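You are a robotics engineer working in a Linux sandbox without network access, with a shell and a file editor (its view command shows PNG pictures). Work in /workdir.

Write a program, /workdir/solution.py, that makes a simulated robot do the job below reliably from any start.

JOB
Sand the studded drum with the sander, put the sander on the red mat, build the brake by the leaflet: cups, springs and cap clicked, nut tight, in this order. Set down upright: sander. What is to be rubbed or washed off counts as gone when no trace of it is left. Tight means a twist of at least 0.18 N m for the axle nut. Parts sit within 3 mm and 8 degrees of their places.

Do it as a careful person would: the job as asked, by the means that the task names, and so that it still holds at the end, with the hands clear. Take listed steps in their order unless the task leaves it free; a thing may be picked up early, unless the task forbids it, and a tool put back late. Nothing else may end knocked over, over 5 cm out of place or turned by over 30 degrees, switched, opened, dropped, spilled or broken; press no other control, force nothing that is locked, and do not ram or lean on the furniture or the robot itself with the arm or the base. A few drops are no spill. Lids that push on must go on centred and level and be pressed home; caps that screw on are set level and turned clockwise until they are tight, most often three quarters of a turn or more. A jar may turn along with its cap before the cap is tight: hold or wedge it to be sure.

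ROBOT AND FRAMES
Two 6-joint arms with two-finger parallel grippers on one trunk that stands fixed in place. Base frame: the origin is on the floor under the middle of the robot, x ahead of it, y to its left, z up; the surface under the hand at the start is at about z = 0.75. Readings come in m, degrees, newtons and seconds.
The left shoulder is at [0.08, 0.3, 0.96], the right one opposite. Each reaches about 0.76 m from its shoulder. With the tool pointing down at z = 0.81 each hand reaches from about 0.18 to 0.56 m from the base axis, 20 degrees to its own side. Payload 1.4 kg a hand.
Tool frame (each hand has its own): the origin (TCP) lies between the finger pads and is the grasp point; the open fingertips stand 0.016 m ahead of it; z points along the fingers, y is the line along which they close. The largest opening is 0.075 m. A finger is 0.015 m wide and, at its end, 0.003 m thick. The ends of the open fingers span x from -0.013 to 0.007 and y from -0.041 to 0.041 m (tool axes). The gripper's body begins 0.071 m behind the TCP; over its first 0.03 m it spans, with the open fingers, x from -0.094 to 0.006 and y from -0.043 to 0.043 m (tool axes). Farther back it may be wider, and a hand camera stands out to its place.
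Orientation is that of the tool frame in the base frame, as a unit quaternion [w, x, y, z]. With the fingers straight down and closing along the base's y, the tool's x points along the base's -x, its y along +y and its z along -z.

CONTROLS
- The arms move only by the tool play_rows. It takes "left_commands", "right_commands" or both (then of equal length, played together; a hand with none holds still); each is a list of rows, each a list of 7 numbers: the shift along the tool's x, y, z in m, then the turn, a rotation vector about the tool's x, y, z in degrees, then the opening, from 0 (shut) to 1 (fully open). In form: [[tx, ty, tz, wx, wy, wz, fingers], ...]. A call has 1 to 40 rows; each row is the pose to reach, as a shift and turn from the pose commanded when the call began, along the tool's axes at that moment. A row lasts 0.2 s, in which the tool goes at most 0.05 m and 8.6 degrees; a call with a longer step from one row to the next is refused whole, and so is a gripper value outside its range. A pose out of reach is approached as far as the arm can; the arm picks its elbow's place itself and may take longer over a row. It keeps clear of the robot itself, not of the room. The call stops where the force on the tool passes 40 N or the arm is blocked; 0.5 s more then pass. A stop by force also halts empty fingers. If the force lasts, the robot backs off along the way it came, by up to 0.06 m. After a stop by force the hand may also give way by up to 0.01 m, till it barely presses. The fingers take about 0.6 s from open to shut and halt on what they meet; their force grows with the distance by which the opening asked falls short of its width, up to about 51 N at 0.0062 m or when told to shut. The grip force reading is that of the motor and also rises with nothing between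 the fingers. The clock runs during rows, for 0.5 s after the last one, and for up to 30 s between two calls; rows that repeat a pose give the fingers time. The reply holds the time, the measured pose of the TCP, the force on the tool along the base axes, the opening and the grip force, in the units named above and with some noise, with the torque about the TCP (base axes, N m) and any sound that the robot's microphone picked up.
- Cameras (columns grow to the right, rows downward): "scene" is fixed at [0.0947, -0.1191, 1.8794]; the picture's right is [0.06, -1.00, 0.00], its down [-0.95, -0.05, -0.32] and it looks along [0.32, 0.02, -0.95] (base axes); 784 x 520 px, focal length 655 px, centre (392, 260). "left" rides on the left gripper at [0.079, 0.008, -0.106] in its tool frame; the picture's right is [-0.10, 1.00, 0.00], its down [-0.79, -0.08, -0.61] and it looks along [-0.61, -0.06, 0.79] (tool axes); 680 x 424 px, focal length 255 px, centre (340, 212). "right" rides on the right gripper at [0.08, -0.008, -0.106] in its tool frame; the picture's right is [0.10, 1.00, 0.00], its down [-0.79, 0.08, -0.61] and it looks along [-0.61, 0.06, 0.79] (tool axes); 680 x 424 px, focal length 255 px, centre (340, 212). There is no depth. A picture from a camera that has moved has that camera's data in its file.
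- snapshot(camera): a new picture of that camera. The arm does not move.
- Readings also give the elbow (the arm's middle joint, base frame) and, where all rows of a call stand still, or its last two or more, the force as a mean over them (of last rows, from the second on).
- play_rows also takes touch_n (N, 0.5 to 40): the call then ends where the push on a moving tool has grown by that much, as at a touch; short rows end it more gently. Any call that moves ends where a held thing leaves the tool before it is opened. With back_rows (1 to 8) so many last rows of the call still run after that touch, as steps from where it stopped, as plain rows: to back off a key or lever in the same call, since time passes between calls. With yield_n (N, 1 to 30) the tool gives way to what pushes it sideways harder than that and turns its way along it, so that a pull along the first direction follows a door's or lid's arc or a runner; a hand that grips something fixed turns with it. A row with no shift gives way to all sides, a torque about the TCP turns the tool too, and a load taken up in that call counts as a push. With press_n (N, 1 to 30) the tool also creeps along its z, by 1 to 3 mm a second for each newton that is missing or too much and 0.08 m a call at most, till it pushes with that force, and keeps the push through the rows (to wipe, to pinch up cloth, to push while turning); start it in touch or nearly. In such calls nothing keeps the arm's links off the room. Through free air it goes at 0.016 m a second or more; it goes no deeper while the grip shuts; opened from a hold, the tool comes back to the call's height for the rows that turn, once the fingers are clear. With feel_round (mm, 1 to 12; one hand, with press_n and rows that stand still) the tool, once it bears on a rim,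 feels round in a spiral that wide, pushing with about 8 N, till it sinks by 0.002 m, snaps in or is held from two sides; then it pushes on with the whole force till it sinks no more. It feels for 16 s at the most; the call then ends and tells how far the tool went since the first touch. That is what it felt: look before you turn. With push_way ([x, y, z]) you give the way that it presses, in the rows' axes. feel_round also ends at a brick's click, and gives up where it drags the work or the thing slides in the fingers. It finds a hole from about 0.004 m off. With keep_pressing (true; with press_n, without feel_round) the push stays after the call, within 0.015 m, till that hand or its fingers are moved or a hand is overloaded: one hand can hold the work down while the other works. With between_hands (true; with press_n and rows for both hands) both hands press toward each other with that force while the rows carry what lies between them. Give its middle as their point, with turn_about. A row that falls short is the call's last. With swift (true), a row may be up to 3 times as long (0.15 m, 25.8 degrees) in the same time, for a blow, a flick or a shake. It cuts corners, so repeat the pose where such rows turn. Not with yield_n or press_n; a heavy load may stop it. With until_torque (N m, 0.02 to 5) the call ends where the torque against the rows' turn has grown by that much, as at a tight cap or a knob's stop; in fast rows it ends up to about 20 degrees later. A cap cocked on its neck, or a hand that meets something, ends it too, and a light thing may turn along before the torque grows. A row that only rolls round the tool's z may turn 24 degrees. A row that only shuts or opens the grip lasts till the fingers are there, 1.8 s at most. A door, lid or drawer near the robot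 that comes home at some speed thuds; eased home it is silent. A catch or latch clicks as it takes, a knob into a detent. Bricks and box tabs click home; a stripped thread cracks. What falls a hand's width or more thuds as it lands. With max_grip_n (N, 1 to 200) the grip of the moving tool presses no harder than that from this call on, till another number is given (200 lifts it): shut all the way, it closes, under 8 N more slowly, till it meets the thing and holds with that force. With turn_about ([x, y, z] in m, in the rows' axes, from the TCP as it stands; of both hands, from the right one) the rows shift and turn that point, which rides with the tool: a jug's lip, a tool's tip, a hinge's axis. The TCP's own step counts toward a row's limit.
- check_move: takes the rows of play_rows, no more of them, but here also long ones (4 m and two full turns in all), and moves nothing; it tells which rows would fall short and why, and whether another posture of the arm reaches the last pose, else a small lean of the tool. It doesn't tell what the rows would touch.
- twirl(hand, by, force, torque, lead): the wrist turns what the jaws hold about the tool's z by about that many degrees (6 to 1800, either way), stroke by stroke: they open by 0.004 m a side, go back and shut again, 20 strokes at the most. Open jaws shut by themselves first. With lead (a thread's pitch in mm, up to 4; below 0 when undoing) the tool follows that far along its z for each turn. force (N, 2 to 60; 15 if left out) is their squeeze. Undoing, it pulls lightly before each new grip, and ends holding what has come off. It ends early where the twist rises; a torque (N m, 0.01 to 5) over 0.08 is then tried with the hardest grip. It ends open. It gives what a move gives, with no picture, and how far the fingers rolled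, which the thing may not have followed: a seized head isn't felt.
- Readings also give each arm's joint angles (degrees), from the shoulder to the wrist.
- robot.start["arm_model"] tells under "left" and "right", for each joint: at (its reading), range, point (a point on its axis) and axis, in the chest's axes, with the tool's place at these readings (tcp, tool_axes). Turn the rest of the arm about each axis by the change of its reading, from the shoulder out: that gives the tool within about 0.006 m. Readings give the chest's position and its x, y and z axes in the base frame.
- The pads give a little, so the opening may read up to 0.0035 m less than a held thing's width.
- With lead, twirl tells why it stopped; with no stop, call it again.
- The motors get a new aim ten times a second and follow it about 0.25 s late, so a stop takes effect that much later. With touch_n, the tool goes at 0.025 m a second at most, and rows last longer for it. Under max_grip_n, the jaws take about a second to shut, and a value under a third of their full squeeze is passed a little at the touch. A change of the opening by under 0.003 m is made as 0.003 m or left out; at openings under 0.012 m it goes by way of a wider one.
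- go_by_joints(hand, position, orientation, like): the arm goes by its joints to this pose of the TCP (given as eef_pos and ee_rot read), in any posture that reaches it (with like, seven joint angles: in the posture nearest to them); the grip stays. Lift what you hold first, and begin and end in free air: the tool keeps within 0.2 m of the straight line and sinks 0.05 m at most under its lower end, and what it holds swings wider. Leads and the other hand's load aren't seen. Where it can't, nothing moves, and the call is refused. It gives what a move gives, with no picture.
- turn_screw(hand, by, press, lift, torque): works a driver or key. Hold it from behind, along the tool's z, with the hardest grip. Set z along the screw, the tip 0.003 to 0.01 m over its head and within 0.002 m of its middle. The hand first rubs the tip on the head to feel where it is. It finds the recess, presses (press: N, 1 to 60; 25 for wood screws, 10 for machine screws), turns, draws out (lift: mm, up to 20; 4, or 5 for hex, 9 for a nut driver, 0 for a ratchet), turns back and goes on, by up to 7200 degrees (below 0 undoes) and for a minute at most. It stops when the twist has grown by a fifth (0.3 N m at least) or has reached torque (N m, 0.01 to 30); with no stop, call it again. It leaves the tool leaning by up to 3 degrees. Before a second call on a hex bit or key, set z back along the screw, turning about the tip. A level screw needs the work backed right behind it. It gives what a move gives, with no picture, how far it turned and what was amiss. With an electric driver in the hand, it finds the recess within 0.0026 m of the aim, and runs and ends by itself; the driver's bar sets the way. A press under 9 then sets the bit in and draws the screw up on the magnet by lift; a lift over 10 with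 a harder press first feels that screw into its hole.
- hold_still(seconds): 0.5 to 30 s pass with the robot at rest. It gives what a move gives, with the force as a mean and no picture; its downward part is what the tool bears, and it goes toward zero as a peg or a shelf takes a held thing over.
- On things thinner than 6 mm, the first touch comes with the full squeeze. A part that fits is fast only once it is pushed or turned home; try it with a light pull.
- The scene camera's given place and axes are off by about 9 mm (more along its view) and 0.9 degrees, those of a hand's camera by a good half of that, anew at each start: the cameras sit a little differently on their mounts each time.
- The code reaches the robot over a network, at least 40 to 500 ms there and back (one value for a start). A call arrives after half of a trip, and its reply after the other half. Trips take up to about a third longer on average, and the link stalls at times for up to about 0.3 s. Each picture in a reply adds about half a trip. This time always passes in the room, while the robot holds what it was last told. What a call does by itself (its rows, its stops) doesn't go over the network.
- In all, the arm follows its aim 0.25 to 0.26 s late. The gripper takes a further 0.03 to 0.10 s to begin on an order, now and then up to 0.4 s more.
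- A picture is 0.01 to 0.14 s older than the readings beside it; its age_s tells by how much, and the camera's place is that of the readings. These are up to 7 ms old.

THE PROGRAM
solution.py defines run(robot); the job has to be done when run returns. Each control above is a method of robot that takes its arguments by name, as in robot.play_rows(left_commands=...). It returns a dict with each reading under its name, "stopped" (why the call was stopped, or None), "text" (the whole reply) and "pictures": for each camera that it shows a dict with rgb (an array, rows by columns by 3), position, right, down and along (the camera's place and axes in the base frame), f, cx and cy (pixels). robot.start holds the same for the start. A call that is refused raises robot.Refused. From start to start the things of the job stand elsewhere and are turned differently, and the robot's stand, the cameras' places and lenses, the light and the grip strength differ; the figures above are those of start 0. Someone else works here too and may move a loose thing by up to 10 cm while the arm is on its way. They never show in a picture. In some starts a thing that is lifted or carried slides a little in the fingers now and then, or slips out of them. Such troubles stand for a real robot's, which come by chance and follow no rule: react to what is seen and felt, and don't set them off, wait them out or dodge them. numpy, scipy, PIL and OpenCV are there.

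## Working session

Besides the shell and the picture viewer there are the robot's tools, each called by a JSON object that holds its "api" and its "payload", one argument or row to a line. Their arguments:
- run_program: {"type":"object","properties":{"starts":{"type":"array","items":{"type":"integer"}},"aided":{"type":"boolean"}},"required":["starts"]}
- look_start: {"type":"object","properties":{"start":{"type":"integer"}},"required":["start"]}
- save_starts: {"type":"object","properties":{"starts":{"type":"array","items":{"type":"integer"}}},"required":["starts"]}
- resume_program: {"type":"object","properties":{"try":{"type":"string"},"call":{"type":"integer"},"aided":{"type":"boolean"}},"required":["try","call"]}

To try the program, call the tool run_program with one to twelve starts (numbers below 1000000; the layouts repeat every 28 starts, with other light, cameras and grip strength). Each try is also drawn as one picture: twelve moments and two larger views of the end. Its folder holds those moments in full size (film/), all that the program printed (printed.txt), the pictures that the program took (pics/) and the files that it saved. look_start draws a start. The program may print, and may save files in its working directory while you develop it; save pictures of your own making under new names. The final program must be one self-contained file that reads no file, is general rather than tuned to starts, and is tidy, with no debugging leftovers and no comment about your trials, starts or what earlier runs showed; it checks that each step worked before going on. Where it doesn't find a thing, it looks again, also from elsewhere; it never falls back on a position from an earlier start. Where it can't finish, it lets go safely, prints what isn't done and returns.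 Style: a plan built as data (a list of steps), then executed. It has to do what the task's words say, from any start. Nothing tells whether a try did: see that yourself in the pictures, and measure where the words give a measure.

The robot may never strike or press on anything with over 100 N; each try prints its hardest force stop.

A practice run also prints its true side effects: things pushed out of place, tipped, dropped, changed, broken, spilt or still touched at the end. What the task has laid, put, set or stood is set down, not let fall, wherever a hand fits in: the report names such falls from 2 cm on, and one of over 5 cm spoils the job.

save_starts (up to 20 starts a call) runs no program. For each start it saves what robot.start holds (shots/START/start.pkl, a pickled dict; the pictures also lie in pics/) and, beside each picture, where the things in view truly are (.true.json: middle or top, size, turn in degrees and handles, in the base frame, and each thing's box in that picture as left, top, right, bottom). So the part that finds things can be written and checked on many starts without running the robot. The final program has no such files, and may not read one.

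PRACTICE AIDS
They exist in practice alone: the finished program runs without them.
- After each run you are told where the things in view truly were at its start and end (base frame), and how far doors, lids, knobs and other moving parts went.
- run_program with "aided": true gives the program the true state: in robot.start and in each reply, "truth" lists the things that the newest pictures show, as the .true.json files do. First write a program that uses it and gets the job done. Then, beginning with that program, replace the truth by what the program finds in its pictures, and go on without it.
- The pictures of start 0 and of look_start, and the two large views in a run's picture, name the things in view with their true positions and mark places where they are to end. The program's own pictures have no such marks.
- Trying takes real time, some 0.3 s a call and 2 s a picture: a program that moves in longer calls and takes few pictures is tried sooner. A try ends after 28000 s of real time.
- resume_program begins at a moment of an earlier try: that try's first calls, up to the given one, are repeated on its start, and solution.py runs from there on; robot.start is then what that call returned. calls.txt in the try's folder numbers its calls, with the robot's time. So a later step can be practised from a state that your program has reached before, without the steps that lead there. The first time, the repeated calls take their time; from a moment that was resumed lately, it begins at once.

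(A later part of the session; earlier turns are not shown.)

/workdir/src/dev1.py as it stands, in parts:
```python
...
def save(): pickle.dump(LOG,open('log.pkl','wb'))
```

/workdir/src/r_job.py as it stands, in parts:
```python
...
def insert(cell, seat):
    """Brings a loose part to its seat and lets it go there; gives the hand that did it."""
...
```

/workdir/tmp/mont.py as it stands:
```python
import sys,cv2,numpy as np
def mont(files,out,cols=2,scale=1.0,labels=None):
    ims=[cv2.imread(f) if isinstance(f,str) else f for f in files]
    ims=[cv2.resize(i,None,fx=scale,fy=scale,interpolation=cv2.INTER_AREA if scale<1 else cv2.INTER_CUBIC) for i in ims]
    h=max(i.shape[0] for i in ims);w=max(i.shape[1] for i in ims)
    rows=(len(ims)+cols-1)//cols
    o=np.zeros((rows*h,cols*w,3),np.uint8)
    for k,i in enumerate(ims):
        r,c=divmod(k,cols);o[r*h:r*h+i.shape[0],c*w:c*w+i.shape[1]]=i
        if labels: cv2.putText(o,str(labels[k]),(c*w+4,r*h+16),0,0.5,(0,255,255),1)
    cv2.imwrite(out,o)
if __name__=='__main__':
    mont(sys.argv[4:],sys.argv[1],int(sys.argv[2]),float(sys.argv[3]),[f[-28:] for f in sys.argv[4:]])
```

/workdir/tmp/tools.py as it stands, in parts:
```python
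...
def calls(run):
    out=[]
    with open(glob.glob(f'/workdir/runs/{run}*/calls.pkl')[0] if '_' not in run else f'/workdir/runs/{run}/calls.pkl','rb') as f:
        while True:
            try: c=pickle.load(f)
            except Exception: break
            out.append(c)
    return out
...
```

{"api": "run_program", "payload": {
  "starts": [24,5,23,1,7,16,4,2],
  "aided": true
}}

```text
start 24: the program ran to its end; ended at 1311 s after 566 calls; force stops 1, the hardest at 40 N; side effects: none; picture: runs/060_start24/film.png
truly, at the start (base frame, m): sander middle [0.343, -0.138, 0.768], turned -103.0 degrees; studded drum middle [0.55, -0.166, 0.798], turned 51.0 degrees; red mat top [0.36, -0.27, 0.755], turned -90.0 degrees; wheel cylinder middle [0.366, 0.378, 0.763], turned 72.0 degrees; relined shoe middle [0.484, 0.415, 0.764], turned 77.0 degrees; wheel bearing middle [0.345, 0.108, 0.756], turned -36.0 degrees; relined shoe middle [0.422, 0.275, 0.764], turned -97.0 degrees; wheel bearing middle [0.406, 0.184, 0.756], turned 49.0 degrees; spacer tube middle [0.425, 0.061, 0.772], turned -174.0 degrees; axle washer middle [0.365, 0.035, 0.763], turned -90.0 degrees; hold-down cup middle [0.533, 0.488, 0.756], turned -8.0 degrees; hold-down cup middle [0.375, 0.44, 0.756], turned -128.0 degrees; return spring middle [0.653, 0.217, 0.754], turned -140.0 degrees; return spring middle [0.625, 0.376, 0.754], turned -17.0 degrees; axle nut middle [0.384, -0.025, 0.756], turned -144.0 degrees; dust cap middle [0.639, 0.47, 0.765], turned 4.0 degrees
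truly, at the end (base frame, m): sander middle [0.354, -0.271, 0.773], turned -92.0 degrees; studded drum middle [0.567, -0.164, 0.798], turned 49.0 degrees; red mat top [0.36, -0.27, 0.755], turned -90.0 degrees; wheel cylinder middle [0.601, 0.07, 0.809], turned 90.0 degrees; relined shoe middle [0.545, 0.11, 0.809], turned 90.0 degrees; wheel bearing middle [0.345, 0.108, 0.756], turned -36.0 degrees; relined shoe middle [0.544, 0.03, 0.809], turned -90.0 degrees; wheel bearing middle [0.406, 0.184, 0.756], turned 49.0 degrees; spacer tube middle [0.425, 0.061, 0.772], turned -174.0 degrees; axle washer middle [0.365, 0.035, 0.763], turned -90.0 degrees; hold-down cup middle [0.533, 0.488, 0.756], turned -8.0 degrees; return spring middle [0.653, 0.217, 0.754], turned -140.0 degrees; return spring middle [0.625, 0.376, 0.754], turned -17.0 degrees; dust cap middle [0.639, 0.47, 0.765], turned 4.0 degrees; brake leaflet middle [0.834, 0.068, 0.883], turned -96.0 degrees
find the things: the drum is nowhere to be seen
find the things: the drum is nowhere to be seen
click the right cup on: no hand can get at the cup
click the right cup on: no hand can get at the cup
click the right cup on: no hand can get at the cup
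click the right cup on: no hand can get at the cup
click the right cup on: no hand can get at the cup
click the right cup on: no hand can get at the cup

start 5: the program ran to its end; ended at 856 s after 334 calls; force stops 0; side effects: none; picture: runs/060_start5/film.png
truly, at the start (base frame, m): sander middle [0.331, -0.212, 0.768], turned -19.0 degrees; studded drum middle [0.573, -0.327, 0.798], turned -104.0 degrees; red mat top [0.36, -0.32, 0.755], turned -90.0 degrees; wheel cylinder middle [0.497, 0.185, 0.763], turned 38.0 degrees; relined shoe middle [0.434, 0.408, 0.764], turned 83.0 degrees; wheel bearing middle [0.406, 0.076, 0.756], turned 166.0 degrees; relined shoe middle [0.468, 0.292, 0.764], turned -115.0 degrees; wheel bearing middle [0.404, 0.175, 0.756], turned -71.0 degrees; spacer tube middle [0.308, 0.246, 0.772], turned 95.0 degrees; axle washer middle [0.365, -0.015, 0.763], turned -90.0 degrees; hold-down cup middle [0.368, 0.334, 0.756], turned -149.0 degrees; return spring middle [0.585, 0.22, 0.762], turned -90.0 degrees; return spring middle [0.648, 0.183, 0.754], turned 56.0 degrees; axle nut middle [0.391, -0.14, 0.756], turned -106.0 degrees; dust cap middle [0.711, 0.34, 0.765], turned 123.0 degrees; cork-lined disc middle [0.455, -0.55, 0.819], turned 0.0 degrees
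truly, at the end (base frame, m): sander middle [0.357, -0.321, 0.773], turned -90.0 degrees; studded drum middle [0.581, -0.329, 0.798], turned -103.0 degrees; red mat top [0.36, -0.32, 0.755], turned -90.0 degrees; wheel cylinder middle [0.484, 0.083, 0.807], turned 129.0 degrees; relined shoe middle [0.434, 0.408, 0.764], turned 83.0 degrees; wheel bearing middle [0.406, 0.076, 0.756], turned 166.0 degrees; relined shoe middle [0.468, 0.292, 0.764], turned -115.0 degrees; wheel bearing middle [0.404, 0.175, 0.756], turned -71.0 degrees; spacer tube middle [0.308, 0.246, 0.772], turned 95.0 degrees; axle washer middle [0.365, -0.015, 0.763], turned -90.0 degrees; hold-down cup middle [0.297, 0.437, 0.756], turned -68.0 degrees; hold-down cup middle [0.368, 0.334, 0.756], turned -149.0 degrees; return spring middle [0.585, 0.22, 0.762], turned -90.0 degrees; return spring middle [0.648, 0.183, 0.754], turned 56.0 degrees; axle nut middle [0.391, -0.14, 0.756], turned -106.0 degrees; dust cap middle [0.711, 0.34, 0.765], turned 123.0 degrees
set the wheel cylinder in its pocket: the wheel cylinder is not where it should be
set the wheel cylinder in its pocket: the wheel cylinder is nowhere to be seen
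set the wheel cylinder in its pocket: the wheel cylinder is not where it should be
set the wheel cylinder in its pocket: the wheel cylinder is nowhere to be seen
set the wheel cylinder in its pocket: the wheel cylinder is not where it should be
set the wheel cylinder in its pocket: the wheel cylinder is nowhere to be seen

start 23: the program ran to its end; ended at 760 s after 302 calls; force stops 1, the hardest at 40 N; side effects: none; picture: runs/060_start23/film.png
truly, at the start (base frame, m): sander middle [0.285, -0.061, 0.768], turned 177.0 degrees; studded drum middle [0.497, -0.168, 0.798], turned 108.0 degrees; red mat top [0.31, -0.22, 0.755], turned -90.0 degrees; wheel cylinder middle [0.317, 0.33, 0.763], turned -131.0 degrees; relined shoe middle [0.436, 0.477, 0.764], turned 117.0 degrees; wheel bearing middle [0.335, 0.256, 0.756], turned -63.0 degrees; relined shoe middle [0.42, 0.369, 0.764], turned -90.0 degrees; wheel bearing middle [0.317, 0.184, 0.756], turned -81.0 degrees; spacer tube middle [0.436, -0.005, 0.772], turned 58.0 degrees; axle washer middle [0.315, 0.085, 0.763], turned -90.0 degrees; hold-down cup middle [0.338, 0.47, 0.756], turned -80.0 degrees; hold-down cup middle [0.258, 0.281, 0.756], turned 168.0 degrees; return spring middle [0.513, 0.272, 0.754], turned -142.0 degrees; return spring middle [0.613, 0.195, 0.754], turned -82.0 degrees; axle nut middle [0.316, 0.012, 0.756], turned 39.0 degrees; dust cap middle [0.629, 0.41, 0.765], turned 38.0 degrees
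truly, at the end (base frame, m): sander middle [0.308, -0.219, 0.773], turned 29.0 degrees; studded drum middle [0.509, -0.168, 0.798], turned 106.0 degrees; red mat top [0.31, -0.22, 0.755], turned -90.0 degrees; wheel cylinder middle [0.551, 0.12, 0.809], turned -90.0 degrees; relined shoe middle [0.494, 0.159, 0.809], turned 90.0 degrees; wheel bearing middle [0.335, 0.256, 0.756], turned -63.0 degrees; relined shoe middle [0.494, 0.08, 0.809], turned -91.0 degrees; wheel bearing middle [0.317, 0.184, 0.756], turned -81.0 degrees; spacer tube middle [0.436, -0.005, 0.772], turned 58.0 degrees; axle washer middle [0.315, 0.085, 0.763], turned -90.0 degrees; hold-down cup middle [0.338, 0.47, 0.756], turned -80.0 degrees; hold-down cup middle [0.518, 0.12, 0.803], turned -167.0 degrees; return spring middle [0.513, 0.272, 0.754], turned -142.0 degrees; return spring middle [0.613, 0.195, 0.754], turned -82.0 degrees; dust cap middle [0.629, 0.41, 0.765], turned 38.0 degrees
click the right cup on: the cup is not in its seat
click the right cup on: no good hold on the cup
click the right cup on: no good hold on the cup
click the right cup on: no good hold on the cup
click the right cup on: no good hold on the cup
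click the right cup on: no good hold on the cup

start 1: the program ran to its end; ended at 2959 s after 1600 calls; force stops 0; side effects: none; picture: runs/060_start1/film.png
truly, at the start (base frame, m): sander middle [0.335, -0.04, 0.768], turned -12.0 degrees; studded drum middle [0.565, -0.189, 0.798], turned -159.0 degrees; red mat top [0.36, -0.27, 0.755], turned -90.0 degrees; wheel cylinder middle [0.403, -0.074, 0.763], turned 101.0 degrees; relined shoe middle [0.43, 0.446, 0.764], turned 99.0 degrees; wheel bearing middle [0.452, 0.222, 0.756], turned 77.0 degrees; relined shoe middle [0.435, 0.317, 0.764], turned -92.0 degrees; wheel bearing middle [0.374, 0.11, 0.756], turned 39.0 degrees; spacer tube middle [0.3, 0.31, 0.772], turned -127.0 degrees; axle washer middle [0.365, 0.035, 0.763], turned -90.0 degrees; hold-down cup middle [0.31, 0.485, 0.756], turned -35.0 degrees; hold-down cup middle [0.336, 0.403, 0.756], turned 92.0 degrees; return spring middle [0.606, 0.207, 0.754], turned 10.0 degrees; return spring middle [0.738, 0.347, 0.754], turned -35.0 degrees; axle nut middle [0.432, -0.012, 0.756], turned -23.0 degrees; dust cap middle [0.599, 0.395, 0.765], turned 43.0 degrees
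truly, at the end (base frame, m): sander middle [0.359, -0.268, 0.773], turned -150.0 degrees; studded drum middle [0.545, 0.07, 0.841], turned -137.0 degrees; red mat top [0.36, -0.27, 0.755], turned -90.0 degrees; dust cap middle [0.545, 0.07, 0.898], turned -4.0 degrees; cork-lined disc middle [0.455, -0.59, 0.819], turned 0.0 degrees; cork-lined disc middle [0.455, -0.56, 0.819], turned 0.0 degrees; cork-lined disc middle [0.455, -0.62, 0.819], turned 0.0 degrees; cork-lined disc middle [0.455, -0.53, 0.819], turned 0.0 degrees; steel disc middle [0.455, -0.65, 0.818], turned 90.0 degrees; cork-lined disc middle [0.455, -0.5, 0.819], turned 0.0 degrees; steel disc middle [0.455, -0.68, 0.818], turned 90.0 degrees; steel disc middle [0.455, -0.71, 0.818], turned 90.0 degrees; steel disc middle [0.455, -0.74, 0.818], turned -90.0 degrees
click the near spring in: the spring was out of reach and has been drawn nearer
click the near spring in: the spring is not where it should be
click the near spring in: the spring is not where it should be
click the near spring in: the spring is not where it should be
click the near spring in: the spring was out of reach and has been drawn nearer
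lower the drum over the shoes: the drum is not where it should be
lower the drum over the shoes: the drum is nowhere to be seen
lower the drum over the shoes: the drum is not where it should be
lower the drum over the shoes: the drum is not where it should be
lower the drum over the shoes: the drum is not where it should be
press the outer bearing into the hub: no good hold on the bearing

start 7: the program ran to its end; ended at 620 s after 225 calls; force stops 0; side effects: none; picture: runs/060_start7/film.png
truly, at the start (base frame, m): sander middle [0.37, -0.052, 0.768], turned -5.0 degrees; studded drum middle [0.547, -0.283, 0.798], turned -92.0 degrees; red mat top [0.36, -0.27, 0.755], turned -90.0 degrees; wheel cylinder middle [0.516, 0.245, 0.763], turned 56.0 degrees; relined shoe middle [0.45, 0.443, 0.764], turned 104.0 degrees; wheel bearing middle [0.601, 0.178, 0.756], turned 94.0 degrees; relined shoe middle [0.415, 0.173, 0.764], turned 165.0 degrees; wheel bearing middle [0.323, 0.175, 0.756], turned 84.0 degrees; spacer tube middle [0.652, -0.104, 0.772], turned 76.0 degrees; axle washer middle [0.365, 0.035, 0.763], turned -90.0 degrees; hold-down cup middle [0.354, 0.423, 0.756], turned -5.0 degrees; hold-down cup middle [0.321, 0.264, 0.756], turned 78.0 degrees; return spring middle [0.585, 0.27, 0.762], turned -90.0 degrees; return spring middle [0.645, 0.27, 0.762], turned -90.0 degrees; axle nut middle [0.525, -0.121, 0.756], turned 42.0 degrees; dust cap middle [0.713, 0.447, 0.765], turned 67.0 degrees
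truly, at the end (base frame, m): sander middle [0.357, -0.27, 0.773], turned -91.0 degrees; studded drum middle [0.563, -0.299, 0.798], turned -96.0 degrees; red mat top [0.36, -0.27, 0.755], turned -90.0 degrees; wheel cylinder middle [0.601, 0.07, 0.809], turned 90.0 degrees; relined shoe middle [0.45, 0.443, 0.764], turned 104.0 degrees; wheel bearing middle [0.601, 0.178, 0.756], turned 94.0 degrees; relined shoe middle [0.415, 0.173, 0.764], turned 165.0 degrees; wheel bearing middle [0.323, 0.175, 0.756], turned 84.0 degrees; spacer tube middle [0.652, -0.104, 0.772], turned 76.0 degrees; axle washer middle [0.365, 0.035, 0.763], turned -90.0 degrees; hold-down cup middle [0.354, 0.423, 0.756], turned -5.0 degrees; hold-down cup middle [0.321, 0.264, 0.756], turned 78.0 degrees; return spring middle [0.585, 0.27, 0.762], turned -90.0 degrees; return spring middle [0.645, 0.27, 0.762], turned -90.0 degrees; axle nut middle [0.525, -0.121, 0.756], turned 42.0 degrees; dust cap middle [0.713, 0.447, 0.765], turned 67.0 degrees
lay the right shoe on its pins: the right shoe is not where it should be
lay the right shoe on its pins: the right shoe is not where it should be
lay the right shoe on its pins: the right shoe is not where it should be
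lay the right shoe on its pins: the right shoe is not where it should be
lay the right shoe on its pins: the right shoe is not where it should be
lay the right shoe on its pins: the right shoe is not where it should be

start 16: the program ran to its end; ended at 623 s after 204 calls; force stops 1, the hardest at 40 N; side effects: none; picture: runs/060_start16/film.png
truly, at the start (base frame, m): sander middle [0.342, -0.094, 0.768], turned 43.0 degrees; studded drum middle [0.518, -0.207, 0.798], turned 66.0 degrees; red mat top [0.36, -0.27, 0.755], turned -90.0 degrees; wheel cylinder middle [0.79, 0.369, 0.763], turned 2.0 degrees; relined shoe middle [0.466, 0.467, 0.764], turned 92.0 degrees; wheel bearing middle [0.331, 0.099, 0.756], turned 155.0 degrees; relined shoe middle [0.444, 0.314, 0.764], turned -61.0 degrees; wheel bearing middle [0.358, 0.202, 0.756], turned 174.0 degrees; spacer tube middle [0.505, 0.2, 0.772], turned -92.0 degrees; axle washer middle [0.365, 0.035, 0.763], turned -90.0 degrees; hold-down cup middle [0.316, 0.385, 0.756], turned 2.0 degrees; hold-down cup middle [0.406, 0.215, 0.756], turned 176.0 degrees; return spring middle [0.587, 0.221, 0.754], turned 18.0 degrees; return spring middle [0.681, 0.127, 0.754], turned -93.0 degrees; axle nut middle [0.513, -0.045, 0.756], turned 81.0 degrees; dust cap middle [0.683, 0.387, 0.765], turned -53.0 degrees
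truly, at the end (base frame, m): sander middle [0.355, -0.27, 0.773], turned 90.0 degrees; studded drum middle [0.542, -0.192, 0.798], turned 56.0 degrees; wheel cylinder middle [0.79, 0.369, 0.763], turned 2.0 degrees; relined shoe middle [0.466, 0.467, 0.764], turned 92.0 degrees; wheel bearing middle [0.331, 0.099, 0.756], turned 155.0 degrees; relined shoe middle [0.444, 0.314, 0.764], turned -61.0 degrees; wheel bearing middle [0.358, 0.202, 0.756], turned 174.0 degrees; spacer tube middle [0.505, 0.2, 0.772], turned -92.0 degrees; axle washer middle [0.365, 0.035, 0.763], turned -90.0 degrees; hold-down cup middle [0.316, 0.385, 0.756], turned 2.0 degrees; hold-down cup middle [0.406, 0.215, 0.756], turned 176.0 degrees; return spring middle [0.587, 0.221, 0.754], turned 18.0 degrees; return spring middle [0.681, 0.127, 0.754], turned -93.0 degrees; axle nut middle [0.513, -0.045, 0.756], turned 81.0 degrees; dust cap middle [0.683, 0.387, 0.765], turned -53.0 degrees; cork-lined disc middle [0.455, -0.5, 0.819], turned 0.0 degrees
set the wheel cylinder in its pocket: no hand can get at the wheel cylinder
set the wheel cylinder in its pocket: no hand can get at the wheel cylinder
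set the wheel cylinder in its pocket: no hand can get at the wheel cylinder
set the wheel cylinder in its pocket: no hand can get at the wheel cylinder
set the wheel cylinder in its pocket: no hand can get at the wheel cylinder
set the wheel cylinder in its pocket: no hand can get at the wheel cylinder

start 4: the program ran to its end; ended at 2638 s after 996 calls; force stops 0; side effects: none; picture: runs/060_start4/film.png
truly, at the start (base frame, m): sander middle [0.358, -0.043, 0.768], turned -68.0 degrees; studded drum middle [0.544, -0.273, 0.798], turned 36.0 degrees; red mat top [0.41, -0.22, 0.755], turned -90.0 degrees; wheel cylinder middle [0.39, 0.324, 0.763], turned 3.0 degrees; relined shoe middle [0.528, 0.503, 0.764], turned 96.0 degrees; wheel bearing middle [0.36, 0.486, 0.756], turned 12.0 degrees; relined shoe middle [0.498, 0.281, 0.764], turned 2.0 degrees; wheel bearing middle [0.36, 0.151, 0.756], turned 179.0 degrees; spacer tube middle [0.589, -0.022, 0.772], turned -118.0 degrees; axle washer middle [0.415, 0.085, 0.763], turned -90.0 degrees; hold-down cup middle [0.454, 0.414, 0.756], turned -64.0 degrees; hold-down cup middle [0.363, 0.398, 0.756], turned 105.0 degrees; return spring middle [0.651, 0.357, 0.754], turned -7.0 degrees; return spring middle [0.68, 0.239, 0.754], turned 98.0 degrees; axle nut middle [0.419, 0.01, 0.756], turned -68.0 degrees; dust cap middle [0.769, 0.375, 0.765], turned 109.0 degrees
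truly, at the end (base frame, m): sander middle [0.406, -0.222, 0.773], turned -75.0 degrees; studded drum middle [0.544, -0.274, 0.798], turned 36.0 degrees; red mat top [0.41, -0.22, 0.755], turned -90.0 degrees; wheel cylinder middle [0.651, 0.12, 0.809], turned -90.0 degrees; relined shoe middle [0.595, 0.159, 0.809], turned 90.0 degrees; wheel bearing middle [0.36, 0.486, 0.756], turned 12.0 degrees; relined shoe middle [0.595, 0.081, 0.809], turned -89.0 degrees; wheel bearing middle [0.36, 0.151, 0.756], turned 179.0 degrees; spacer tube middle [0.589, -0.022, 0.772], turned -118.0 degrees; axle washer middle [0.415, 0.085, 0.763], turned -90.0 degrees; hold-down cup middle [0.625, 0.099, 0.801], turned 40.0 degrees; return spring middle [0.651, 0.357, 0.754], turned -7.0 degrees; return spring middle [0.68, 0.239, 0.754], turned 98.0 degrees; axle nut middle [0.419, 0.01, 0.756], turned -68.0 degrees; dust cap middle [0.769, 0.375, 0.765], turned 109.0 degrees; cork-lined disc middle [0.505, -0.57, 0.819], turned 0.0 degrees
find the things: the wheel cylinder is nowhere to be seen
find the things: the drum is nowhere to be seen
find the things: the drum is nowhere to be seen
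find the things: the drum is nowhere to be seen
click the right cup on: the cup is not where it should be
click the right cup on: the cup is not in its seat
click the right cup on: the cup is not where it should be
click the right cup on: the cup is nowhere to be seen
click the right cup on: the cup is not where it should be
click the right cup on: the cup is nowhere to be seen

start 2: the program ran to its end; ended at 626 s after 191 calls; force stops 0; side effects: br emery is still touched; picture: runs/060_start2/film.png
truly, at the start (base frame, m): sander middle [0.227, -0.125, 0.768], turned -100.0 degrees; studded drum middle [0.456, -0.133, 0.798], turned -69.0 degrees; red mat top [0.26, -0.22, 0.755], turned -90.0 degrees; wheel cylinder middle [0.223, 0.292, 0.763], turned -157.0 degrees; relined shoe middle [0.345, 0.468, 0.764], turned 118.0 degrees; wheel bearing middle [0.207, 0.11, 0.756], turned -92.0 degrees; relined shoe middle [0.334, 0.321, 0.764], turned -86.0 degrees; wheel bearing middle [0.27, 0.219, 0.756], turned 85.0 degrees; spacer tube middle [0.297, -0.008, 0.772], turned 30.0 degrees; axle washer middle [0.265, 0.085, 0.763], turned -90.0 degrees; hold-down cup middle [0.225, 0.497, 0.756], turned 74.0 degrees; hold-down cup middle [0.237, 0.41, 0.756], turned -74.0 degrees; return spring middle [0.47, 0.283, 0.754], turned 177.0 degrees; return spring middle [0.423, 0.251, 0.754], turned -15.0 degrees; dust cap middle [0.552, 0.442, 0.765], turned 35.0 degrees; cork-lined disc middle [0.355, -0.45, 0.819], turned 0.0 degrees
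truly, at the end (base frame, m): sander middle [0.258, -0.22, 0.842], turned 15.0 degrees; studded drum middle [0.46, -0.136, 0.798], turned -71.0 degrees; red mat top [0.26, -0.22, 0.755], turned -90.0 degrees; wheel cylinder middle [0.223, 0.292, 0.763], turned -157.0 degrees; relined shoe middle [0.345, 0.468, 0.764], turned 118.0 degrees; wheel bearing middle [0.207, 0.11, 0.756], turned -92.0 degrees; relined shoe middle [0.334, 0.321, 0.764], turned -86.0 degrees; wheel bearing middle [0.27, 0.219, 0.756], turned 85.0 degrees; spacer tube middle [0.297, -0.008, 0.772], turned 30.0 degrees; axle washer middle [0.265, 0.085, 0.763], turned -90.0 degrees; hold-down cup middle [0.225, 0.497, 0.756], turned 74.0 degrees; hold-down cup middle [0.237, 0.41, 0.756], turned -74.0 degrees; return spring middle [0.423, 0.251, 0.754], turned -15.0 degrees; axle nut middle [0.202, -0.002, 0.756], turned 58.0 degrees; dust cap middle [0.552, 0.442, 0.765], turned 35.0 degrees; cork-lined disc middle [0.355, -0.45, 0.819], turned 0.0 degrees
put the sander on the red mat: the red mat is not where it should be
put the sander on the red mat: the red mat is not where it should be
put the sander on the red mat: the red mat is not where it should be
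put the sander on the red mat: the red mat is not where it should be
put the sander on the red mat: the red mat is not where it should be
put the sander on the red mat: the red mat is not where it should be
```

```bash
cd /workdir; cat > tmp/lg <<'E'
#!/bin/bash
# tmp/lg run_start from to [grep] [width]
cd /workdir; awk -v a=$2 -v b=$3 '{match($0,/^\[[0-9]+\]/); n=substr($0,2,RLENGTH-2)+0} n>=a && n<=b' runs/${1%_*}_start${1#*_}/log.txt | grep -v '   T' | grep -E "${4:-.}" | sed -E 's/\.0,/,/g; s/\.0\]/]/g; s/  */ /g; s/\[ /[/g; s/\. / /g; s/, /,/g; s/wheel //g' | cut -c1-${5:-150}
E
chmod +x tmp/lg; for s in 24 4; do tmp/lg 060_$s 0 330 "seek . (drum|cyl|wheel)|FAILED|CHECK|\] plate" | head -22; done; for s in 5 23 1 7 16 2; do tmp/lg 060_$s 0 100 "seek . drum|CHECK"; done; grep -H "FAILED" runs/060_start{24,5,23,7,16,2}/log.txt | awk -F: '{c[$1]++} c[$1]<=3' | sed 's/runs.060_start//; s/.log.txt//' | cut -c1-170
```

```text
[14] plate 1.8 [547 73.5 0 -0 0 -0.1] [(0.43,0.66),(0.31,0.11),(0.32,0.09)]
[63] seek 0 drum 1.01 [5.7 -238.5 -0 ] [(0.24,0.39),(0.25,0.38),(0.24,0.08)]
[63] seek 0 cylinder 1.67 [-179.4 309.3 -0 ] [(0.43,0.62),(0.33,0.33),(0.37,0.28)]
[67] seek 1 drum 1.06 [3.6 -237.7 -0.1] [(0.27,0.39),(0.27,0.38),(0.22,0.13)]
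[88] seek 2 drum 1.02 [3.5 -237.5 -0.1] [(0.26,0.38),(0.26,0.38),(0.21,0.12)]
[109] seek 3 drum 1.07 [4.2 -237.6 -0.1] [(0.23,0.42),(0.25,0.39),(0.21,0.13)]
[109] FAILED find the things the drum is nowhere to be seen survey:2551 seek:2481
[121] plate 1.8 [545.9 70.8 -0 -0 -0 -0.2] [(0.44,0.68),(0.27,0.16),(0.33,0.11)]
[170] seek 0 drum 1.48 [3.8 -237.1 -0 ] [(0.24,0.62),(0.29,0.39),(0.25,0.12)]
[170] seek 0 cylinder 1.58 [-178.5 309.2 -0 ] [(0.37,0.61),(0.33,0.38),(0.37,0.34)]
[177] seek 1 drum 1.40 [3.5 -236.8 -0 ] [(0.26,0.57),(0.29,0.37),(0.24,0.13)]
[177] seek 1 cylinder 1.74 [-178.6 309.9 -0 ] [(0.42,0.66),(0.35,0.39),(0.36,0.35)]
[198] seek 2 drum 0.98 [3.4 -237.2 -0.1] [(0.26,0.36),(0.25,0.36),(0.21,0.15)]
[219] seek 3 drum 1.00 [3.2 -237.2 -0.1] [(0.25,0.38),(0.24,0.38),(0.22,0.15)]
[219] FAILED find the things the drum is nowhere to be seen survey:2551 seek:2481
[231] plate 1.8 [546.5 70.9 -0 -0 0 -0.2] [(0.43,0.67),(0.27,0.16),(0.34,0.1)]
[280] seek 0 drum 1.01 [2.6 -237.6 -0 ] [(0.25,0.38),(0.23,0.37),(0.26,0.11)]
[280] seek 0 cylinder 1.58 [-178.6 309.9 -0 ] [(0.36,0.61),(0.31,0.45),(0.37,0.23)]
[287] seek 1 drum 1.00 [3.3 -237.4 -0.1] [(0.27,0.37),(0.25,0.31),(0.23,0.12)]
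[287] seek 1 cylinder 1.73 [-178.8 310 -0 ] [(0.41,0.66),(0.34,0.48),(0.34,0.27)]
[308] seek 2 drum 1.03 [3.5 -237.1 -0 ] [(0.25,0.39),(0.26,0.38),(0.21,0.14)]
[329] seek 3 drum 1.40 [3.8 -237.6 -0.1] [(0.23,0.58),(0.25,0.38),(0.22,0.13)]
[14] plate 1.5 [600.8 111.7 -0 0 -0 -0.5] [(0.28,0.6),(0.21,0.59),(0.26,0.23)]
[62] seek 0 drum 0.98 [-46.1 -397.7 -0 ] [(0.25,0.36),(0.23,0.34),(0.19,0.11)]
[62] seek 0 cylinder 0.79 [-277 -140.6 0 ] [(0.41,0.19),(0.37,0.19),(0.4,0.11)]
[68] seek 1 drum 0.77 [-70.2 -407.7 0.2] [(0.2,0.28),(0.18,0.27),(0.23,0.24)]
[68] seek 1 cylinder 1.25 [-118.7 -431.1 0 ] [(0.26,0.5),(0.25,0.36),(0.28,0.31)]
[91] seek 2 drum 1.20 [-53.3 -395 -0.1] [(0.21,0.49),(0.2,0.43),(0.17,0.09)]
[91] seek 2 cylinder 0.92 [-58.7 392.4 0 ] [(0.3,0.31),(0.32,0.22),(0.27,0.23)]
[114] seek 3 drum 1.41 [-52 -394.4 -0.1] [(0.2,0.61),(0.21,0.47),(0.17,0.11)]
[114] seek 3 cylinder 0.87 [-56.8 384.3 0.1] [(0.31,0.28),(0.3,0.26),(0.31,0.24)]
[114] FAILED find the things the cylinder is nowhere to be seen survey:2551 seek:2481
[126] plate 1.7 [586.7 110.8 -0 0 -0 -0.6] [(0.36,0.69),(0.26,0.21),(0.24,0.21)]
[174] seek 0 drum 1.47 [-52.5 -397.2 0 ] [(0.24,0.62),(0.26,0.41),(0.2,0.21)]
[174] seek 0 cylinder 0.76 [-282.6 -153.7 0 ] [(0.42,0.17),(0.5,0.11),(0.43,0.09)]
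[183] seek 1 drum 0.79 [-55.7 -388.7 0 ] [(0.23,0.28),(0.25,0.26),(0.18,0.23)]
[183] seek 1 cylinder 0.89 [147 -210.5 0 ] [(0.4,0.25),(0.41,0.16),(0.34,0.16)]
[206] seek 2 drum 0.71 [-49.1 -387 -0.1] [(0.23,0.24),(0.22,0.16),(0.25,0.1)]
[206] seek 2 cylinder 0.97 [-7.2 -86.8 0.1] [(0.36,0.31),(0.4,0.28),(0.41,0.16)]
[229] seek 3 drum 0.54 [238.6 122.7 -0.1] [(0.22,0.16),(0.23,0.11),(0.25,0.09)]
[229] seek 3 cylinder 0.92 [146.7 -210.5 0 ] [(0.41,0.26),(0.41,0.2),(0.39,0.17)]
[229] FAILED find the things the drum is nowhere to be seen survey:2551 seek:2481
[241] plate 1.7 [586.8 110.5 -0 -0 -0 -0.7] [(0.36,0.69),(0.23,0.63),(0.26,0.2)]
[289] seek 0 drum 1.44 [-51.8 -398.2 0 ] [(0.24,0.6),(0.26,0.41),(0.2,0.2)]
[63] seek 0 drum 1.13 [28 -349.7 -0 ] [(0.27,0.43),(0.25,0.42),(0.27,0.07)]
[67] seek 1 drum 1.55 [26.7 -348.6 -0 ] [(0.3,0.63),(0.28,0.38),(0.29,0.07)]
[67] CHECK [2.6 -2.9 0 ] 6 6 2 5 4 4 4 3 4 4 7 4 4 3 3 5
[63] seek 0 drum 1.48 [0.5 -287.8 -0 ] [(0.23,0.62),(0.2,0.11),(0.22,0.07)]
[67] seek 1 drum 1.53 [1.2 -288.6 -0 ] [(0.27,0.63),(0.2,0.39),(0.2,0.2)]
[67] CHECK [-5.6 0.3 -0.3] 6 9 4 8 5 7 6 6 7 4 5 7 5 7 5 8
[63] seek 0 drum 1.57 [18.8 -260.1 -0 ] [(0.3,0.63),(0.26,0.39),(0.3,0.13)]
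[72] seek 1 drum 1.12 [19.3 -259 -0.1] [(0.3,0.41),(0.29,0.38),(0.24,0.15)]
[93] seek 2 drum 1.06 [18.7 -259.8 -0.1] [(0.28,0.39),(0.29,0.37),(0.27,0.23)]
[63] seek 0 drum 1.64 [-0.2 -354.9 -0 ] [(0.33,0.66),(0.31,0.39),(0.24,0.06)]
[63] CHECK [-1.3 -1.2 -0.4] 6 4 4 3 2 1 2 1 3 3 1 1 4 2 2 1
[63] seek 0 drum 1.41 [-29.1 -278.3 -0 ] [(0.3,0.56),(0.24,0.51),(0.21,0.08)]
[70] seek 1 drum 1.49 [-29 -278.3 -0.1] [(0.26,0.62),(0.31,0.4),(0.22,0.11)]
[93] seek 2 drum 1.42 [-28.8 -278.1 -0 ] [(0.27,0.57),(0.29,0.36),(0.19,0.12)]
[62] seek 0 drum 1.60 [11.4 -254.5 -0 ] [(0.27,0.67),(0.26,0.41),(0.3,0.14)]
[69] seek 1 drum 1.58 [10.8 -254.4 -0 ] [(0.25,0.67),(0.29,0.17),(0.24,0.15)]
[69] CHECK [-5.5 -3.2 -0.5] 10 10 4 6 6 7 6 7 7 3 4 8 3 1 9 6
24:[109] FAILED find the things the drum is nowhere to be seen survey:2551 seek:2481
24:[219] FAILED find the things the drum is nowhere to be seen survey:2551 seek:2481
24:[551] FAILED click the right cup on no hand can get at the cup fit:2637 press:1789 best_hold:1450
5:[172] FAILED set the wheel cylinder in its pocket the wheel cylinder is not where it should be fit:2631 insert:2616 run:1750 enter:1719 approach:1706 travel:1325 move:1
5:[226] FAILED set the wheel cylinder in its pocket the wheel cylinder is nowhere to be seen seek:2481
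5:[228] FAILED set the wheel cylinder in its pocket the wheel cylinder is not where it should be fit:2631 insert:2614 fetch:1634 take:1591 grip:1564 close_on:1546
23:[291] FAILED click the right cup on the cup is not in its seat fit:2645
23:[294] FAILED click the right cup on no good hold on the cup fit:2631 insert:2614 fetch:1639
23:[296] FAILED click the right cup on no good hold on the cup fit:2631 insert:2614 fetch:1639
7:[185] FAILED lay the right shoe on its pins the right shoe is not where it should be fit:2631 insert:2614 fetch:1634 take:1591 grip:1564 close_on:1546
7:[193] FAILED lay the right shoe on its pins the right shoe is not where it should be fit:2631 insert:2614 fetch:1634 take:1591 grip:1564 close_on:1546
7:[201] FAILED lay the right shoe on its pins the right shoe is not where it should be fit:2631 insert:2614 fetch:1634 take:1591 grip:1564 close_on:1546
16:[194] FAILED set the wheel cylinder in its pocket no hand can get at the wheel cylinder fit:2631 insert:2614 fetch:1632 tug:1575 best_hold:1450
16:[196] FAILED set the wheel cylinder in its pocket no hand can get at the wheel cylinder fit:2631 insert:2614 fetch:1632 tug:1575 best_hold:1450
16:[198] FAILED set the wheel cylinder in its pocket no hand can get at the wheel cylinder fit:2631 insert:2614 fetch:1632 tug:1575 best_hold:1450
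2:[151] FAILED put the sander on the red mat the red mat is not where it should be put_sander_on_mat:2582
2:[159] FAILED put the sander on the red mat the red mat is not where it should be put_sander_on_mat:2582
2:[167] FAILED put the sander on the red mat the red mat is not where it should be put_sander_on_mat:2582
```

```bash
cd /workdir; tmp/lg 060_5 150 172 | tail -14; grep -A0 "^\[17[0-2]\]    T" runs/060_start5/log.txt | cut -c1-150; tmp/lg 060_5 173 228 "seek"; cat tmp/tools.py | head -40; python - <<'E'
import sys; sys.path.insert(0,'tmp')
from tools import *
C=list(calls('060_start5'))
k=0
for n,kw,r in C:
    if n in('overlay','view','start'): continue
    k+=1
    if 164<=k<=172 and isinstance(r,dict): print(k,n,len(kw.get('left_commands',kw.get('right_commands',[]))),r.get('stopped'),r.get('heard'),r.get('left_opening'),r.get('right_opening'),r.get('left_eef_pos'),r.get('clock'))
E
```

```text
[151] took cylinder left off [-1.5 -0.7 -0.7 0.3 -0.1 -0.1] opening 20.9 [0.9 -0.2 1.2]
[153] look l cylinder:0.61/144 f0.80 s1.7 
[153] route cylinder 3.2 9 l1@[498 185 31]:0.0 l1@[518 59 45]:-0.1 l37@[518 59 45]:-0.0 l37@[604 17 45]:1.1
[155] look l cylinder:0.61/144 f0.78 s1.0 
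[158] down [0.7 0.1 -0.2] [-0.7 0.1 3.8]
[162] look l cylinder:0.60/161 f0.58 s1.4 
[162] route cylinder 1.2 3 l37@[518 59 45]:0.2 l37@[604 17 45]:1.1
[164] look l cylinder:0.58/153 f0.82 s1.2 
[166] look l cylinder:0.53/136 f0.81 s1.7 
[169] took cylinder left off [0.9 -1 -0.5 0.2 0.4 -0 ] opening 20.9 [-0.9 -0.1 0.5]
[171] look l cylinder:0.45/132 f0.75 s1.0 
[171] route cylinder 1.3 1 l1@[515 61 73]:0.0 l1@[604 17 45]:1.3
[172] FAILED set the cylinder in its pocket the cylinder is not where it should be fit:2631 insert:2616 run:1750 enter:1719 approach:1706 travel:1325 
[171]    T ('wheel ', [512, 64, 86], -29.0, 3)
[180] seek 0 cylinder 0.72 [-288 311.7 -0 ] [(0.4,0.16),(0.35,0.18),(0.33,0.15)]
[184] seek 1 cylinder 0.72 [-292.8 393.6 0 ] [(0.34,0.19),(0.34,0.15),(0.35,0.13)]
[205] seek 2 cylinder 0.80 [-25.8 -91.6 0 ] [(0.33,0.24),(0.3,0.22),(0.31,0.12)]
[226] seek 3 cylinder 0.79 [-28.2 -91.8 0 ] [(0.34,0.23),(0.34,0.19),(0.35,0.15)]
[226] FAILED set the cylinder in its pocket the cylinder is nowhere to be seen seek:2481
import sys,json,glob,pickle,os,time
import numpy as np,cv2
sys.path.insert(0,'/workdir/tmp')
from mont import mont
np.set_printoptions(precision=2,suppress=True,linewidth=200)
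G={}
for f in sorted(glob.glob('/workdir/src/[a-z]_*.py')): exec(compile(open(f).read(),f,'exec'),globals())
def load(f):
    c=json.load(open(f.replace('.png','.json'))); c['rgb']=cv2.imread(f)[...,::-1]; p=Picture(c); p.file=f; return p
def overlay(pic,items,zoom=3,crop=None,flip=True,margin=20,col=None,vis=True):
    """items: list of (shape,pose in camera)"""
    faces=[apply(p,s.faces) for s,p in items]
    px=[]
    for k,(s,p) in enumerate(items):
        i=s.edges(inv(p)[:3,3]); P=apply(p,s.points[i]); P=P[P[:,2]>10]
        if vis: P=P[~hidden(P,np.concatenate(faces),2.5)]
        px.append(pic.project(P))
    if crop is None:
        a=px[0] if len(px[0]) else np.array([[340,212.]]); crop=[*(np.maximum(a.min(0)-margin,0)).astype(int),*np.minimum(a.max(0)+margin,pic.size).astype(int)]
    x0,y0,x1,y1=crop
    if x1<=x0+2 or y1<=y0+2: x0,y0,x1,y1=0,0,*pic.size
    im=cv2.resize(pic.rgb[y0:y1,x0:x1,::-1],None,fx=zoom,fy=zoom,interpolation=cv2.INTER_CUBIC)
    cols=[(0,255,0),(255,0,255),(255,255,0),(0,200,255),(255,100,0)]
    for k,a in enumerate(px):
        for q in a: cv2.circle(im,tuple((((q-[x0,y0]+0.5)*zoom-0.5)*16).round().astype(int).tolist()),10 if zoom<5 else 16,cols[k%5],-1,cv2.LINE_AA,4)
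    return np.ascontiguousarray(im[::-1,::-1]) if flip else im
def finger_blind(pic,side):
    g=cv2.GaussianBlur(pic.rgb,(0,0),1).astype(int)
    m=np.zeros(g.shape[:2],np.uint8)
    for poly in ([[270,175],[282,200],[280,424],[100,424],[110,310]],[[412,165],[398,190],[400,424],[580,424],[580,300]]):
        poly=np.array(poly)
        if side=='right': poly[:,0]=679-poly[:,0]
        cv2.fillPoly(m,[poly],1)
    m[310:]=1
    pic.blind=m
def read_pose(r,side):
    q=r[side+'_ee_rot']; T=np.eye(4); T[:3,:3]=Rotation.from_quat([*q[1:],q[0]]).as_matrix(); T[:3,3]=np.array(r[side+'_eef_pos'])*1000-BENCH; return T
def snaps(run,tag=None):
    L=pickle.load(open(f'runs/{run}/log.pkl','rb')); out=[]; last=L[0]['r']
    for l in L:
164 snapshot 0 None None None None None None
165 play_rows 3 None None 0.0339 0.069 [0.5102, 0.0595, 0.8388] 486.3
166 snapshot 0 None None None None None None
167 play_rows 4 None None 0.0339 0.069 [0.5123, 0.0664, 0.8141] 488.1
168 play_rows 1 None None 0.0339 0.069 [0.5132, 0.0629, 0.8172] 488.9
169 play_rows 1 None None 0.0209 0.069 [0.5135, 0.0622, 0.8179] 490.0
170 play_rows 3 None None 0.0209 0.069 [0.5108, 0.0633, 0.8463] 491.3
171 snapshot 0 None None None None None None
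172 play_rows 31 stopped in row 3 (left hand): the held thing left the tool; the commanded pose is now the measured one None 0.0 0.069 [0.5179, 0.0602, 0.8962] 494.1
```

```bash
cd /workdir; cat > tmp/stops.py <<'E'
import sys; sys.path.insert(0,'tmp')
from tools import *
for d in sorted(glob.glob(f'runs/{sys.argv[1]}*')):
    k=0; o=[]
    for n,kw,r in calls(os.path.basename(d)):
        if n in('overlay','view','start'): continue
        k+=1
        if isinstance(r,str): o.append(f'{k}:REFUSED {r[:50]}')
        elif r.get('stopped') and 'torque' not in r['stopped']: o.append(f"{k}:{r['stopped'].split('): ')[-1][:24]}")
        if isinstance(r,dict) and r.get('heard') and 'snap' not in str(r['heard']): o.append(f"{k}:{r['heard']}")
    print(d[5:],*o,sep=' | ')
E
python tmp/stops.py 059; python tmp/stops.py 060; tmp/lg 060_23 255 294 "sink|bear|choose|sits|on |route|took|HEARD" | tail -22;  tmp/lg 060_4 0 2000 "FAILED" | sed -n 5,7p
```

```text
059_start0 | 95:the force on the tool pa
059_start23 | 127:the force on the tool pa | 495:the force on the tool pa
059_start24
059_start5 | 93:thud
060_start1
060_start16 | 189:the force on the tool pa
060_start2
060_start23 | 253:the arm was blocked (han | 268:the force on the tool pa
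060_start24 | 368:the force on the tool pa
060_start4 | 825:the arm was blocked (han | 842:the arm was blocked (han
060_start5 | 172:the held thing left the 
060_start7
[257] choose 2.0 right 152.0
[264] on [-0.6 0.6 12.7]
[265] bear 14 [-4.4 -3.1 3.7] [0 -1.1 -1 ]
[266] bear 20 [-2.5 -0.7 1.8] [-0.7 0.1 -0.8]
[267] bear 25 [-1 0.2 5.6] [-1.1 -0.7 -1.5]
[268] bear 30 stopped in row 9 (right hand): the force on the tool passed [2.1 2.6 4.9] [-1.9 -1.5 -9.6]
[272] choose 0.9 right 152.0
[278] on [-3.8 4.8 5.4]
[279] bear 14 [2.1 1.7 5.1] [-0.9 -0.3 -0.9]
[280] bear 20 [-5.9 -4.2 4 ] [-0.7 -1.1 -1.7]
[281] bear 25 [-6.6 -6.2 1.8] [-0.6 -0.7 -1 ]
[282] bear 30 [-0.5 0.6 -0.8] [-1 -0.8 -0.4]
[285] sits False [0 -0 0.] T[518,120,53]/-167/90
[287] sits False [0 -0 0.] T[518,120,53]/-167/90
[289] sits False [0 -0 0.] T[518,120,53]/-167/90
[291] sits False [0 -0 0.] T[518,120,53]/-167/90
[291] FAILED click the right cup on the cup is not in its seat fit:2645
[294] FAILED click the right cup on no good hold on the cup fit:2631 insert:2614 fetch:1639
[778] FAILED click the right cup on the cup is not where it should be fit:2631 insert:2614 fetch:1634 take:1591 grip:1567
[870] FAILED click the right cup on the cup is not in its seat fit:2645
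[878] FAILED click the right cup on the cup is not where it should be fit:2631 insert:2614 fetch:1634 take:1591 grip:1564 close_on:1549
```

```bash
cd /workdir; tmp/lg 060_23 232 272 | grep -v "look .* f0...... s..." | tail -32; echo; tmp/lg 060_4 775 870 "sink|bear|choose|on |route|took|HEARD" | tail -32
```

```text
[234] sink [0 0.] 3.0 [1.8 1.4 7.9] [0.4 -0.5 -0 ] [0.2 -1.2 5.2] T[497,64,76]/153/1 
[238] look r plate:0.59/491 cup:0.40/51 f0.62 s4.2 BAD
[238] choose 0.9 right 152.0
[240] look r plate:0.58/502 cup:0.32/100 f0.55 s2.9 BAD
[242] look r plate:0.61/467 cup:0.44/86 f0.53 s2.4 
[249] on [0.3 -0.7 15.2]
[250] bear 14 [-4.4 -3.8 3.5] [-0.5 -1 -0.4]
[251] bear 20 [-3.4 -2.6 4.8] [-0.3 -0.3 0.1]
[252] bear 25 [-0.8 -2 -0.5] [-8.3 -6.3 -7.6]
[253] bear 30 stopped in row 8 (right hand): the arm was blocked (hand on [-0.3 -1 4.1] [-8.7 -5.4 -8.8]
[257] look r plate:0.58/495 cup:0.46/95 f0.52 s7.3 
[257] choose 2.0 right 152.0
[259] look r plate:0.58/500 cup:0.53/79 f0.54 s2.1 
[261] look r plate:0.58/479 cup:0.46/66 f0.55 s2.0 
[264] on [-0.6 0.6 12.7]
[265] bear 14 [-4.4 -3.1 3.7] [0 -1.1 -1 ]
[266] bear 20 [-2.5 -0.7 1.8] [-0.7 0.1 -0.8]
[267] bear 25 [-1 0.2 5.6] [-1.1 -0.7 -1.5]
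[268] bear 30 stopped in row 9 (right hand): the force on the tool passed [2.1 2.6 4.9] [-1.9 -1.5 -9.6]
[272] look r plate:0.56/513 cup:0.31/108 f0.38 s7.7 BAD
[272] choose 0.9 right 152.0

[777] took cup right off [-0.6 -0.6 0.6 0 0 0.1] opening 0.0 [-1.2 -0.9 0.1]
[778] FAILED click the right cup on the cup is not where it should be fit:2631 insert:2614 fetch:1634 take:1591 grip:1567
[784] route cup 4.0 118 r36@[488 -36 0]:0.9 r36@[582 52 62]:3.1
[796] took cup right off [0.3 0.3 -0.5 -0 0.2 -0.2] opening 15.2 [0.9 0.2 0.4]
[798] route cup 2.9 6 r1@[488 -36 35]:0.0 r1@[582 52 62]:2.9
[807] sink [0 0.] 3.0 [0.3 1.5 5.8] [0.5 -0.3 -0 ] [-1.7 -1 6.2] T[596,68,77]/-121/8 
[811] choose 2.0 left 152.0
[821] on [1 6.1 5.1]
[822] bear 14 [-6.7 3.5 2.9] [-0.7 0 -0.1]
[823] bear 20 [0.7 -0.3 0.1] [-1.1 0.9 0.8]
[824] bear 25 [-4.1 1 3.2] [-1.6 0.9 -0.7]
[825] bear 30 stopped in row 7 (left hand): the arm was blocked (hand on s [-5.2 2.5 3.6] [-1.3 0.9 -0.1]
[829] choose 1.5 left 152.0
[838] on [1.5 6.9 5.1]
[839] bear 14 [-5.9 2.9 3.6] [-0.3 -0 -0.3]
[840] bear 20 [-1.5 0.4 7.1] [-0.1 -1 -0.1]
[841] bear 25 [-7 4.3 0.4] [-3.2 0.7 -1.1]
[842] bear 30 stopped in row 7 (left hand): the arm was blocked (hand on s [-3.4 1.5 1.5] [-4.4 1.4 -1.5]
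[846] choose 1.5 left 152.0
[857] on [2.1 10.6 3.3]
[858] bear 14 [-4.5 2.1 0.4] [-3.9 1.6 -1.5]
[859] bear 20 [-6.2 2.8 -0.4] [-4.1 3.7 -2 ]
[860] bear 25 [-7.8 3.5 -0.2] [-0.8 2.3 -3.8]
[861] bear 30 [-0.7 1.7 3.9] [-0.3 1.8 -3.3]
[870] FAILED click the right cup on the cup is not in its seat fit:2645
```

```bash
cd /workdir; grep -h "sink\|  T (" runs/060_start23/log.txt | awk -F'[][]' '$2>=225 && $2<=257' | cut -c1-130;  tmp/lg 060_4 798 821 | cut -c1-120; cat tmp/ov.py | head -5; python tmp/ov.py 060_start23 231,238,240,242,257; cp tmp/m1.png tmp/m2.png; python tmp/ov.py 060_start4 800,811,813,815; python -c "
from PIL import Image
a,b=Image.open('tmp/m2.png'),Image.open('tmp/m1.png'); print(a.size,b.size)"
```

```text
[226]    T ('hold-d', [492, 57, 83], 153.0, 2)
[230]    T ('hold-d', [497, 65, 88], 153.0, 0)
[234] sink [0. 0.] 3.0 [1.8 1.4 7.9] [ 0.4 -0.5 -0. ] [ 0.2 -1.2  5.2] T[497, 64, 76]/153/1 
[238]    T ('hold-d', [504, 65, 69], 103.0, 90)
[240]    T ('hold-d', [504, 65, 69], 103.0, 90)
[242]    T ('hold-d', [504, 65, 69], 103.0, 90)
[257]    T ('hold-d', [507, 62, 69], 102.0, 90)
[798] look r cup:0.72/98 f0.83 s2.5 
[798] route cup 2.9 6 r1@[488 -36 35]:0.0 r1@[582 52 62]:2.9
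[800] look r plate:0.69/359 cup:0.64/40 f0.74 s4.0 
[802] look r plate:0.59/285 cup:0.64/22 f0.75 s6.2 
[807] sink [0 0.] 3.0 [0.3 1.5 5.8] [0.5 -0.3 -0 ] [-1.7 -1 6.2] T[596,68,77]/-121/8 
[811] look r plate:0.67/313 cup:0.28/85 f0.70 s2.5 BAD
[811] choose 2.0 left 152.0
[814] look l plate:0.59/309 cup:0.33/118 f0.64 s3.3 BAD
[816] look l plate:0.59/275 cup:0.31/98 f0.58 s4.0 BAD
[821] on [1 6.1 5.1]
import sys
from tools import *
def ov(run,ns=None,cols=4,size=300,which=-1,margin=25,out='tmp/m1.png',dots=True):
    C=calls(run); ims=[]; last=None
    for name,kw,r in C:
(1200, 300) (600, 300)
```

```bash
cd /workdir; python -c "
from PIL import Image
a,b=Image.open('tmp/m2.png'),Image.open('tmp/m1.png'); W=Image.new('RGB',(1200,600)); W.paste(a,(0,0)); W.paste(b,(0,300)); W.save('tmp/m1.png')"; grep -h "  T (" runs/060_start4/log.txt | awk -F'[][]' '$2>=798 && $2<=830' | cut -c1-80; tmp/lg 060_23 222 236 | cut -c1-120
```

```text
[798]    T ('hold-d', [504, -25, 40], -165.0, 0)
[800]    T ('hold-d', [596, 65, 96], -121.0, 2)
[802]    T ('hold-d', [595, 64, 70], -121.0, 5)
[222] took cup right off [1.1 0.7 0.1 -0.1 0.1 0 ] opening 15.3 [-0.7 -1.4 0.5]
[224] look r cup:0.74/107 f0.66 s2.0 
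[224] route cup 2.5 166 r1@[252 287 33]:0.0 r1@[489 64 62]:2.5
[226] look r plate:0.60/373 cup:0.77/106 f0.73 s3.1 
[230] look r plate:0.58/392 cup:0.74/107 f0.67 s3.7 
[234] sink [0 0.] 3.0 [1.8 1.4 7.9] [0.4 -0.5 -0 ] [0.2 -1.2 5.2] T[497,64,76]/153/1 
```

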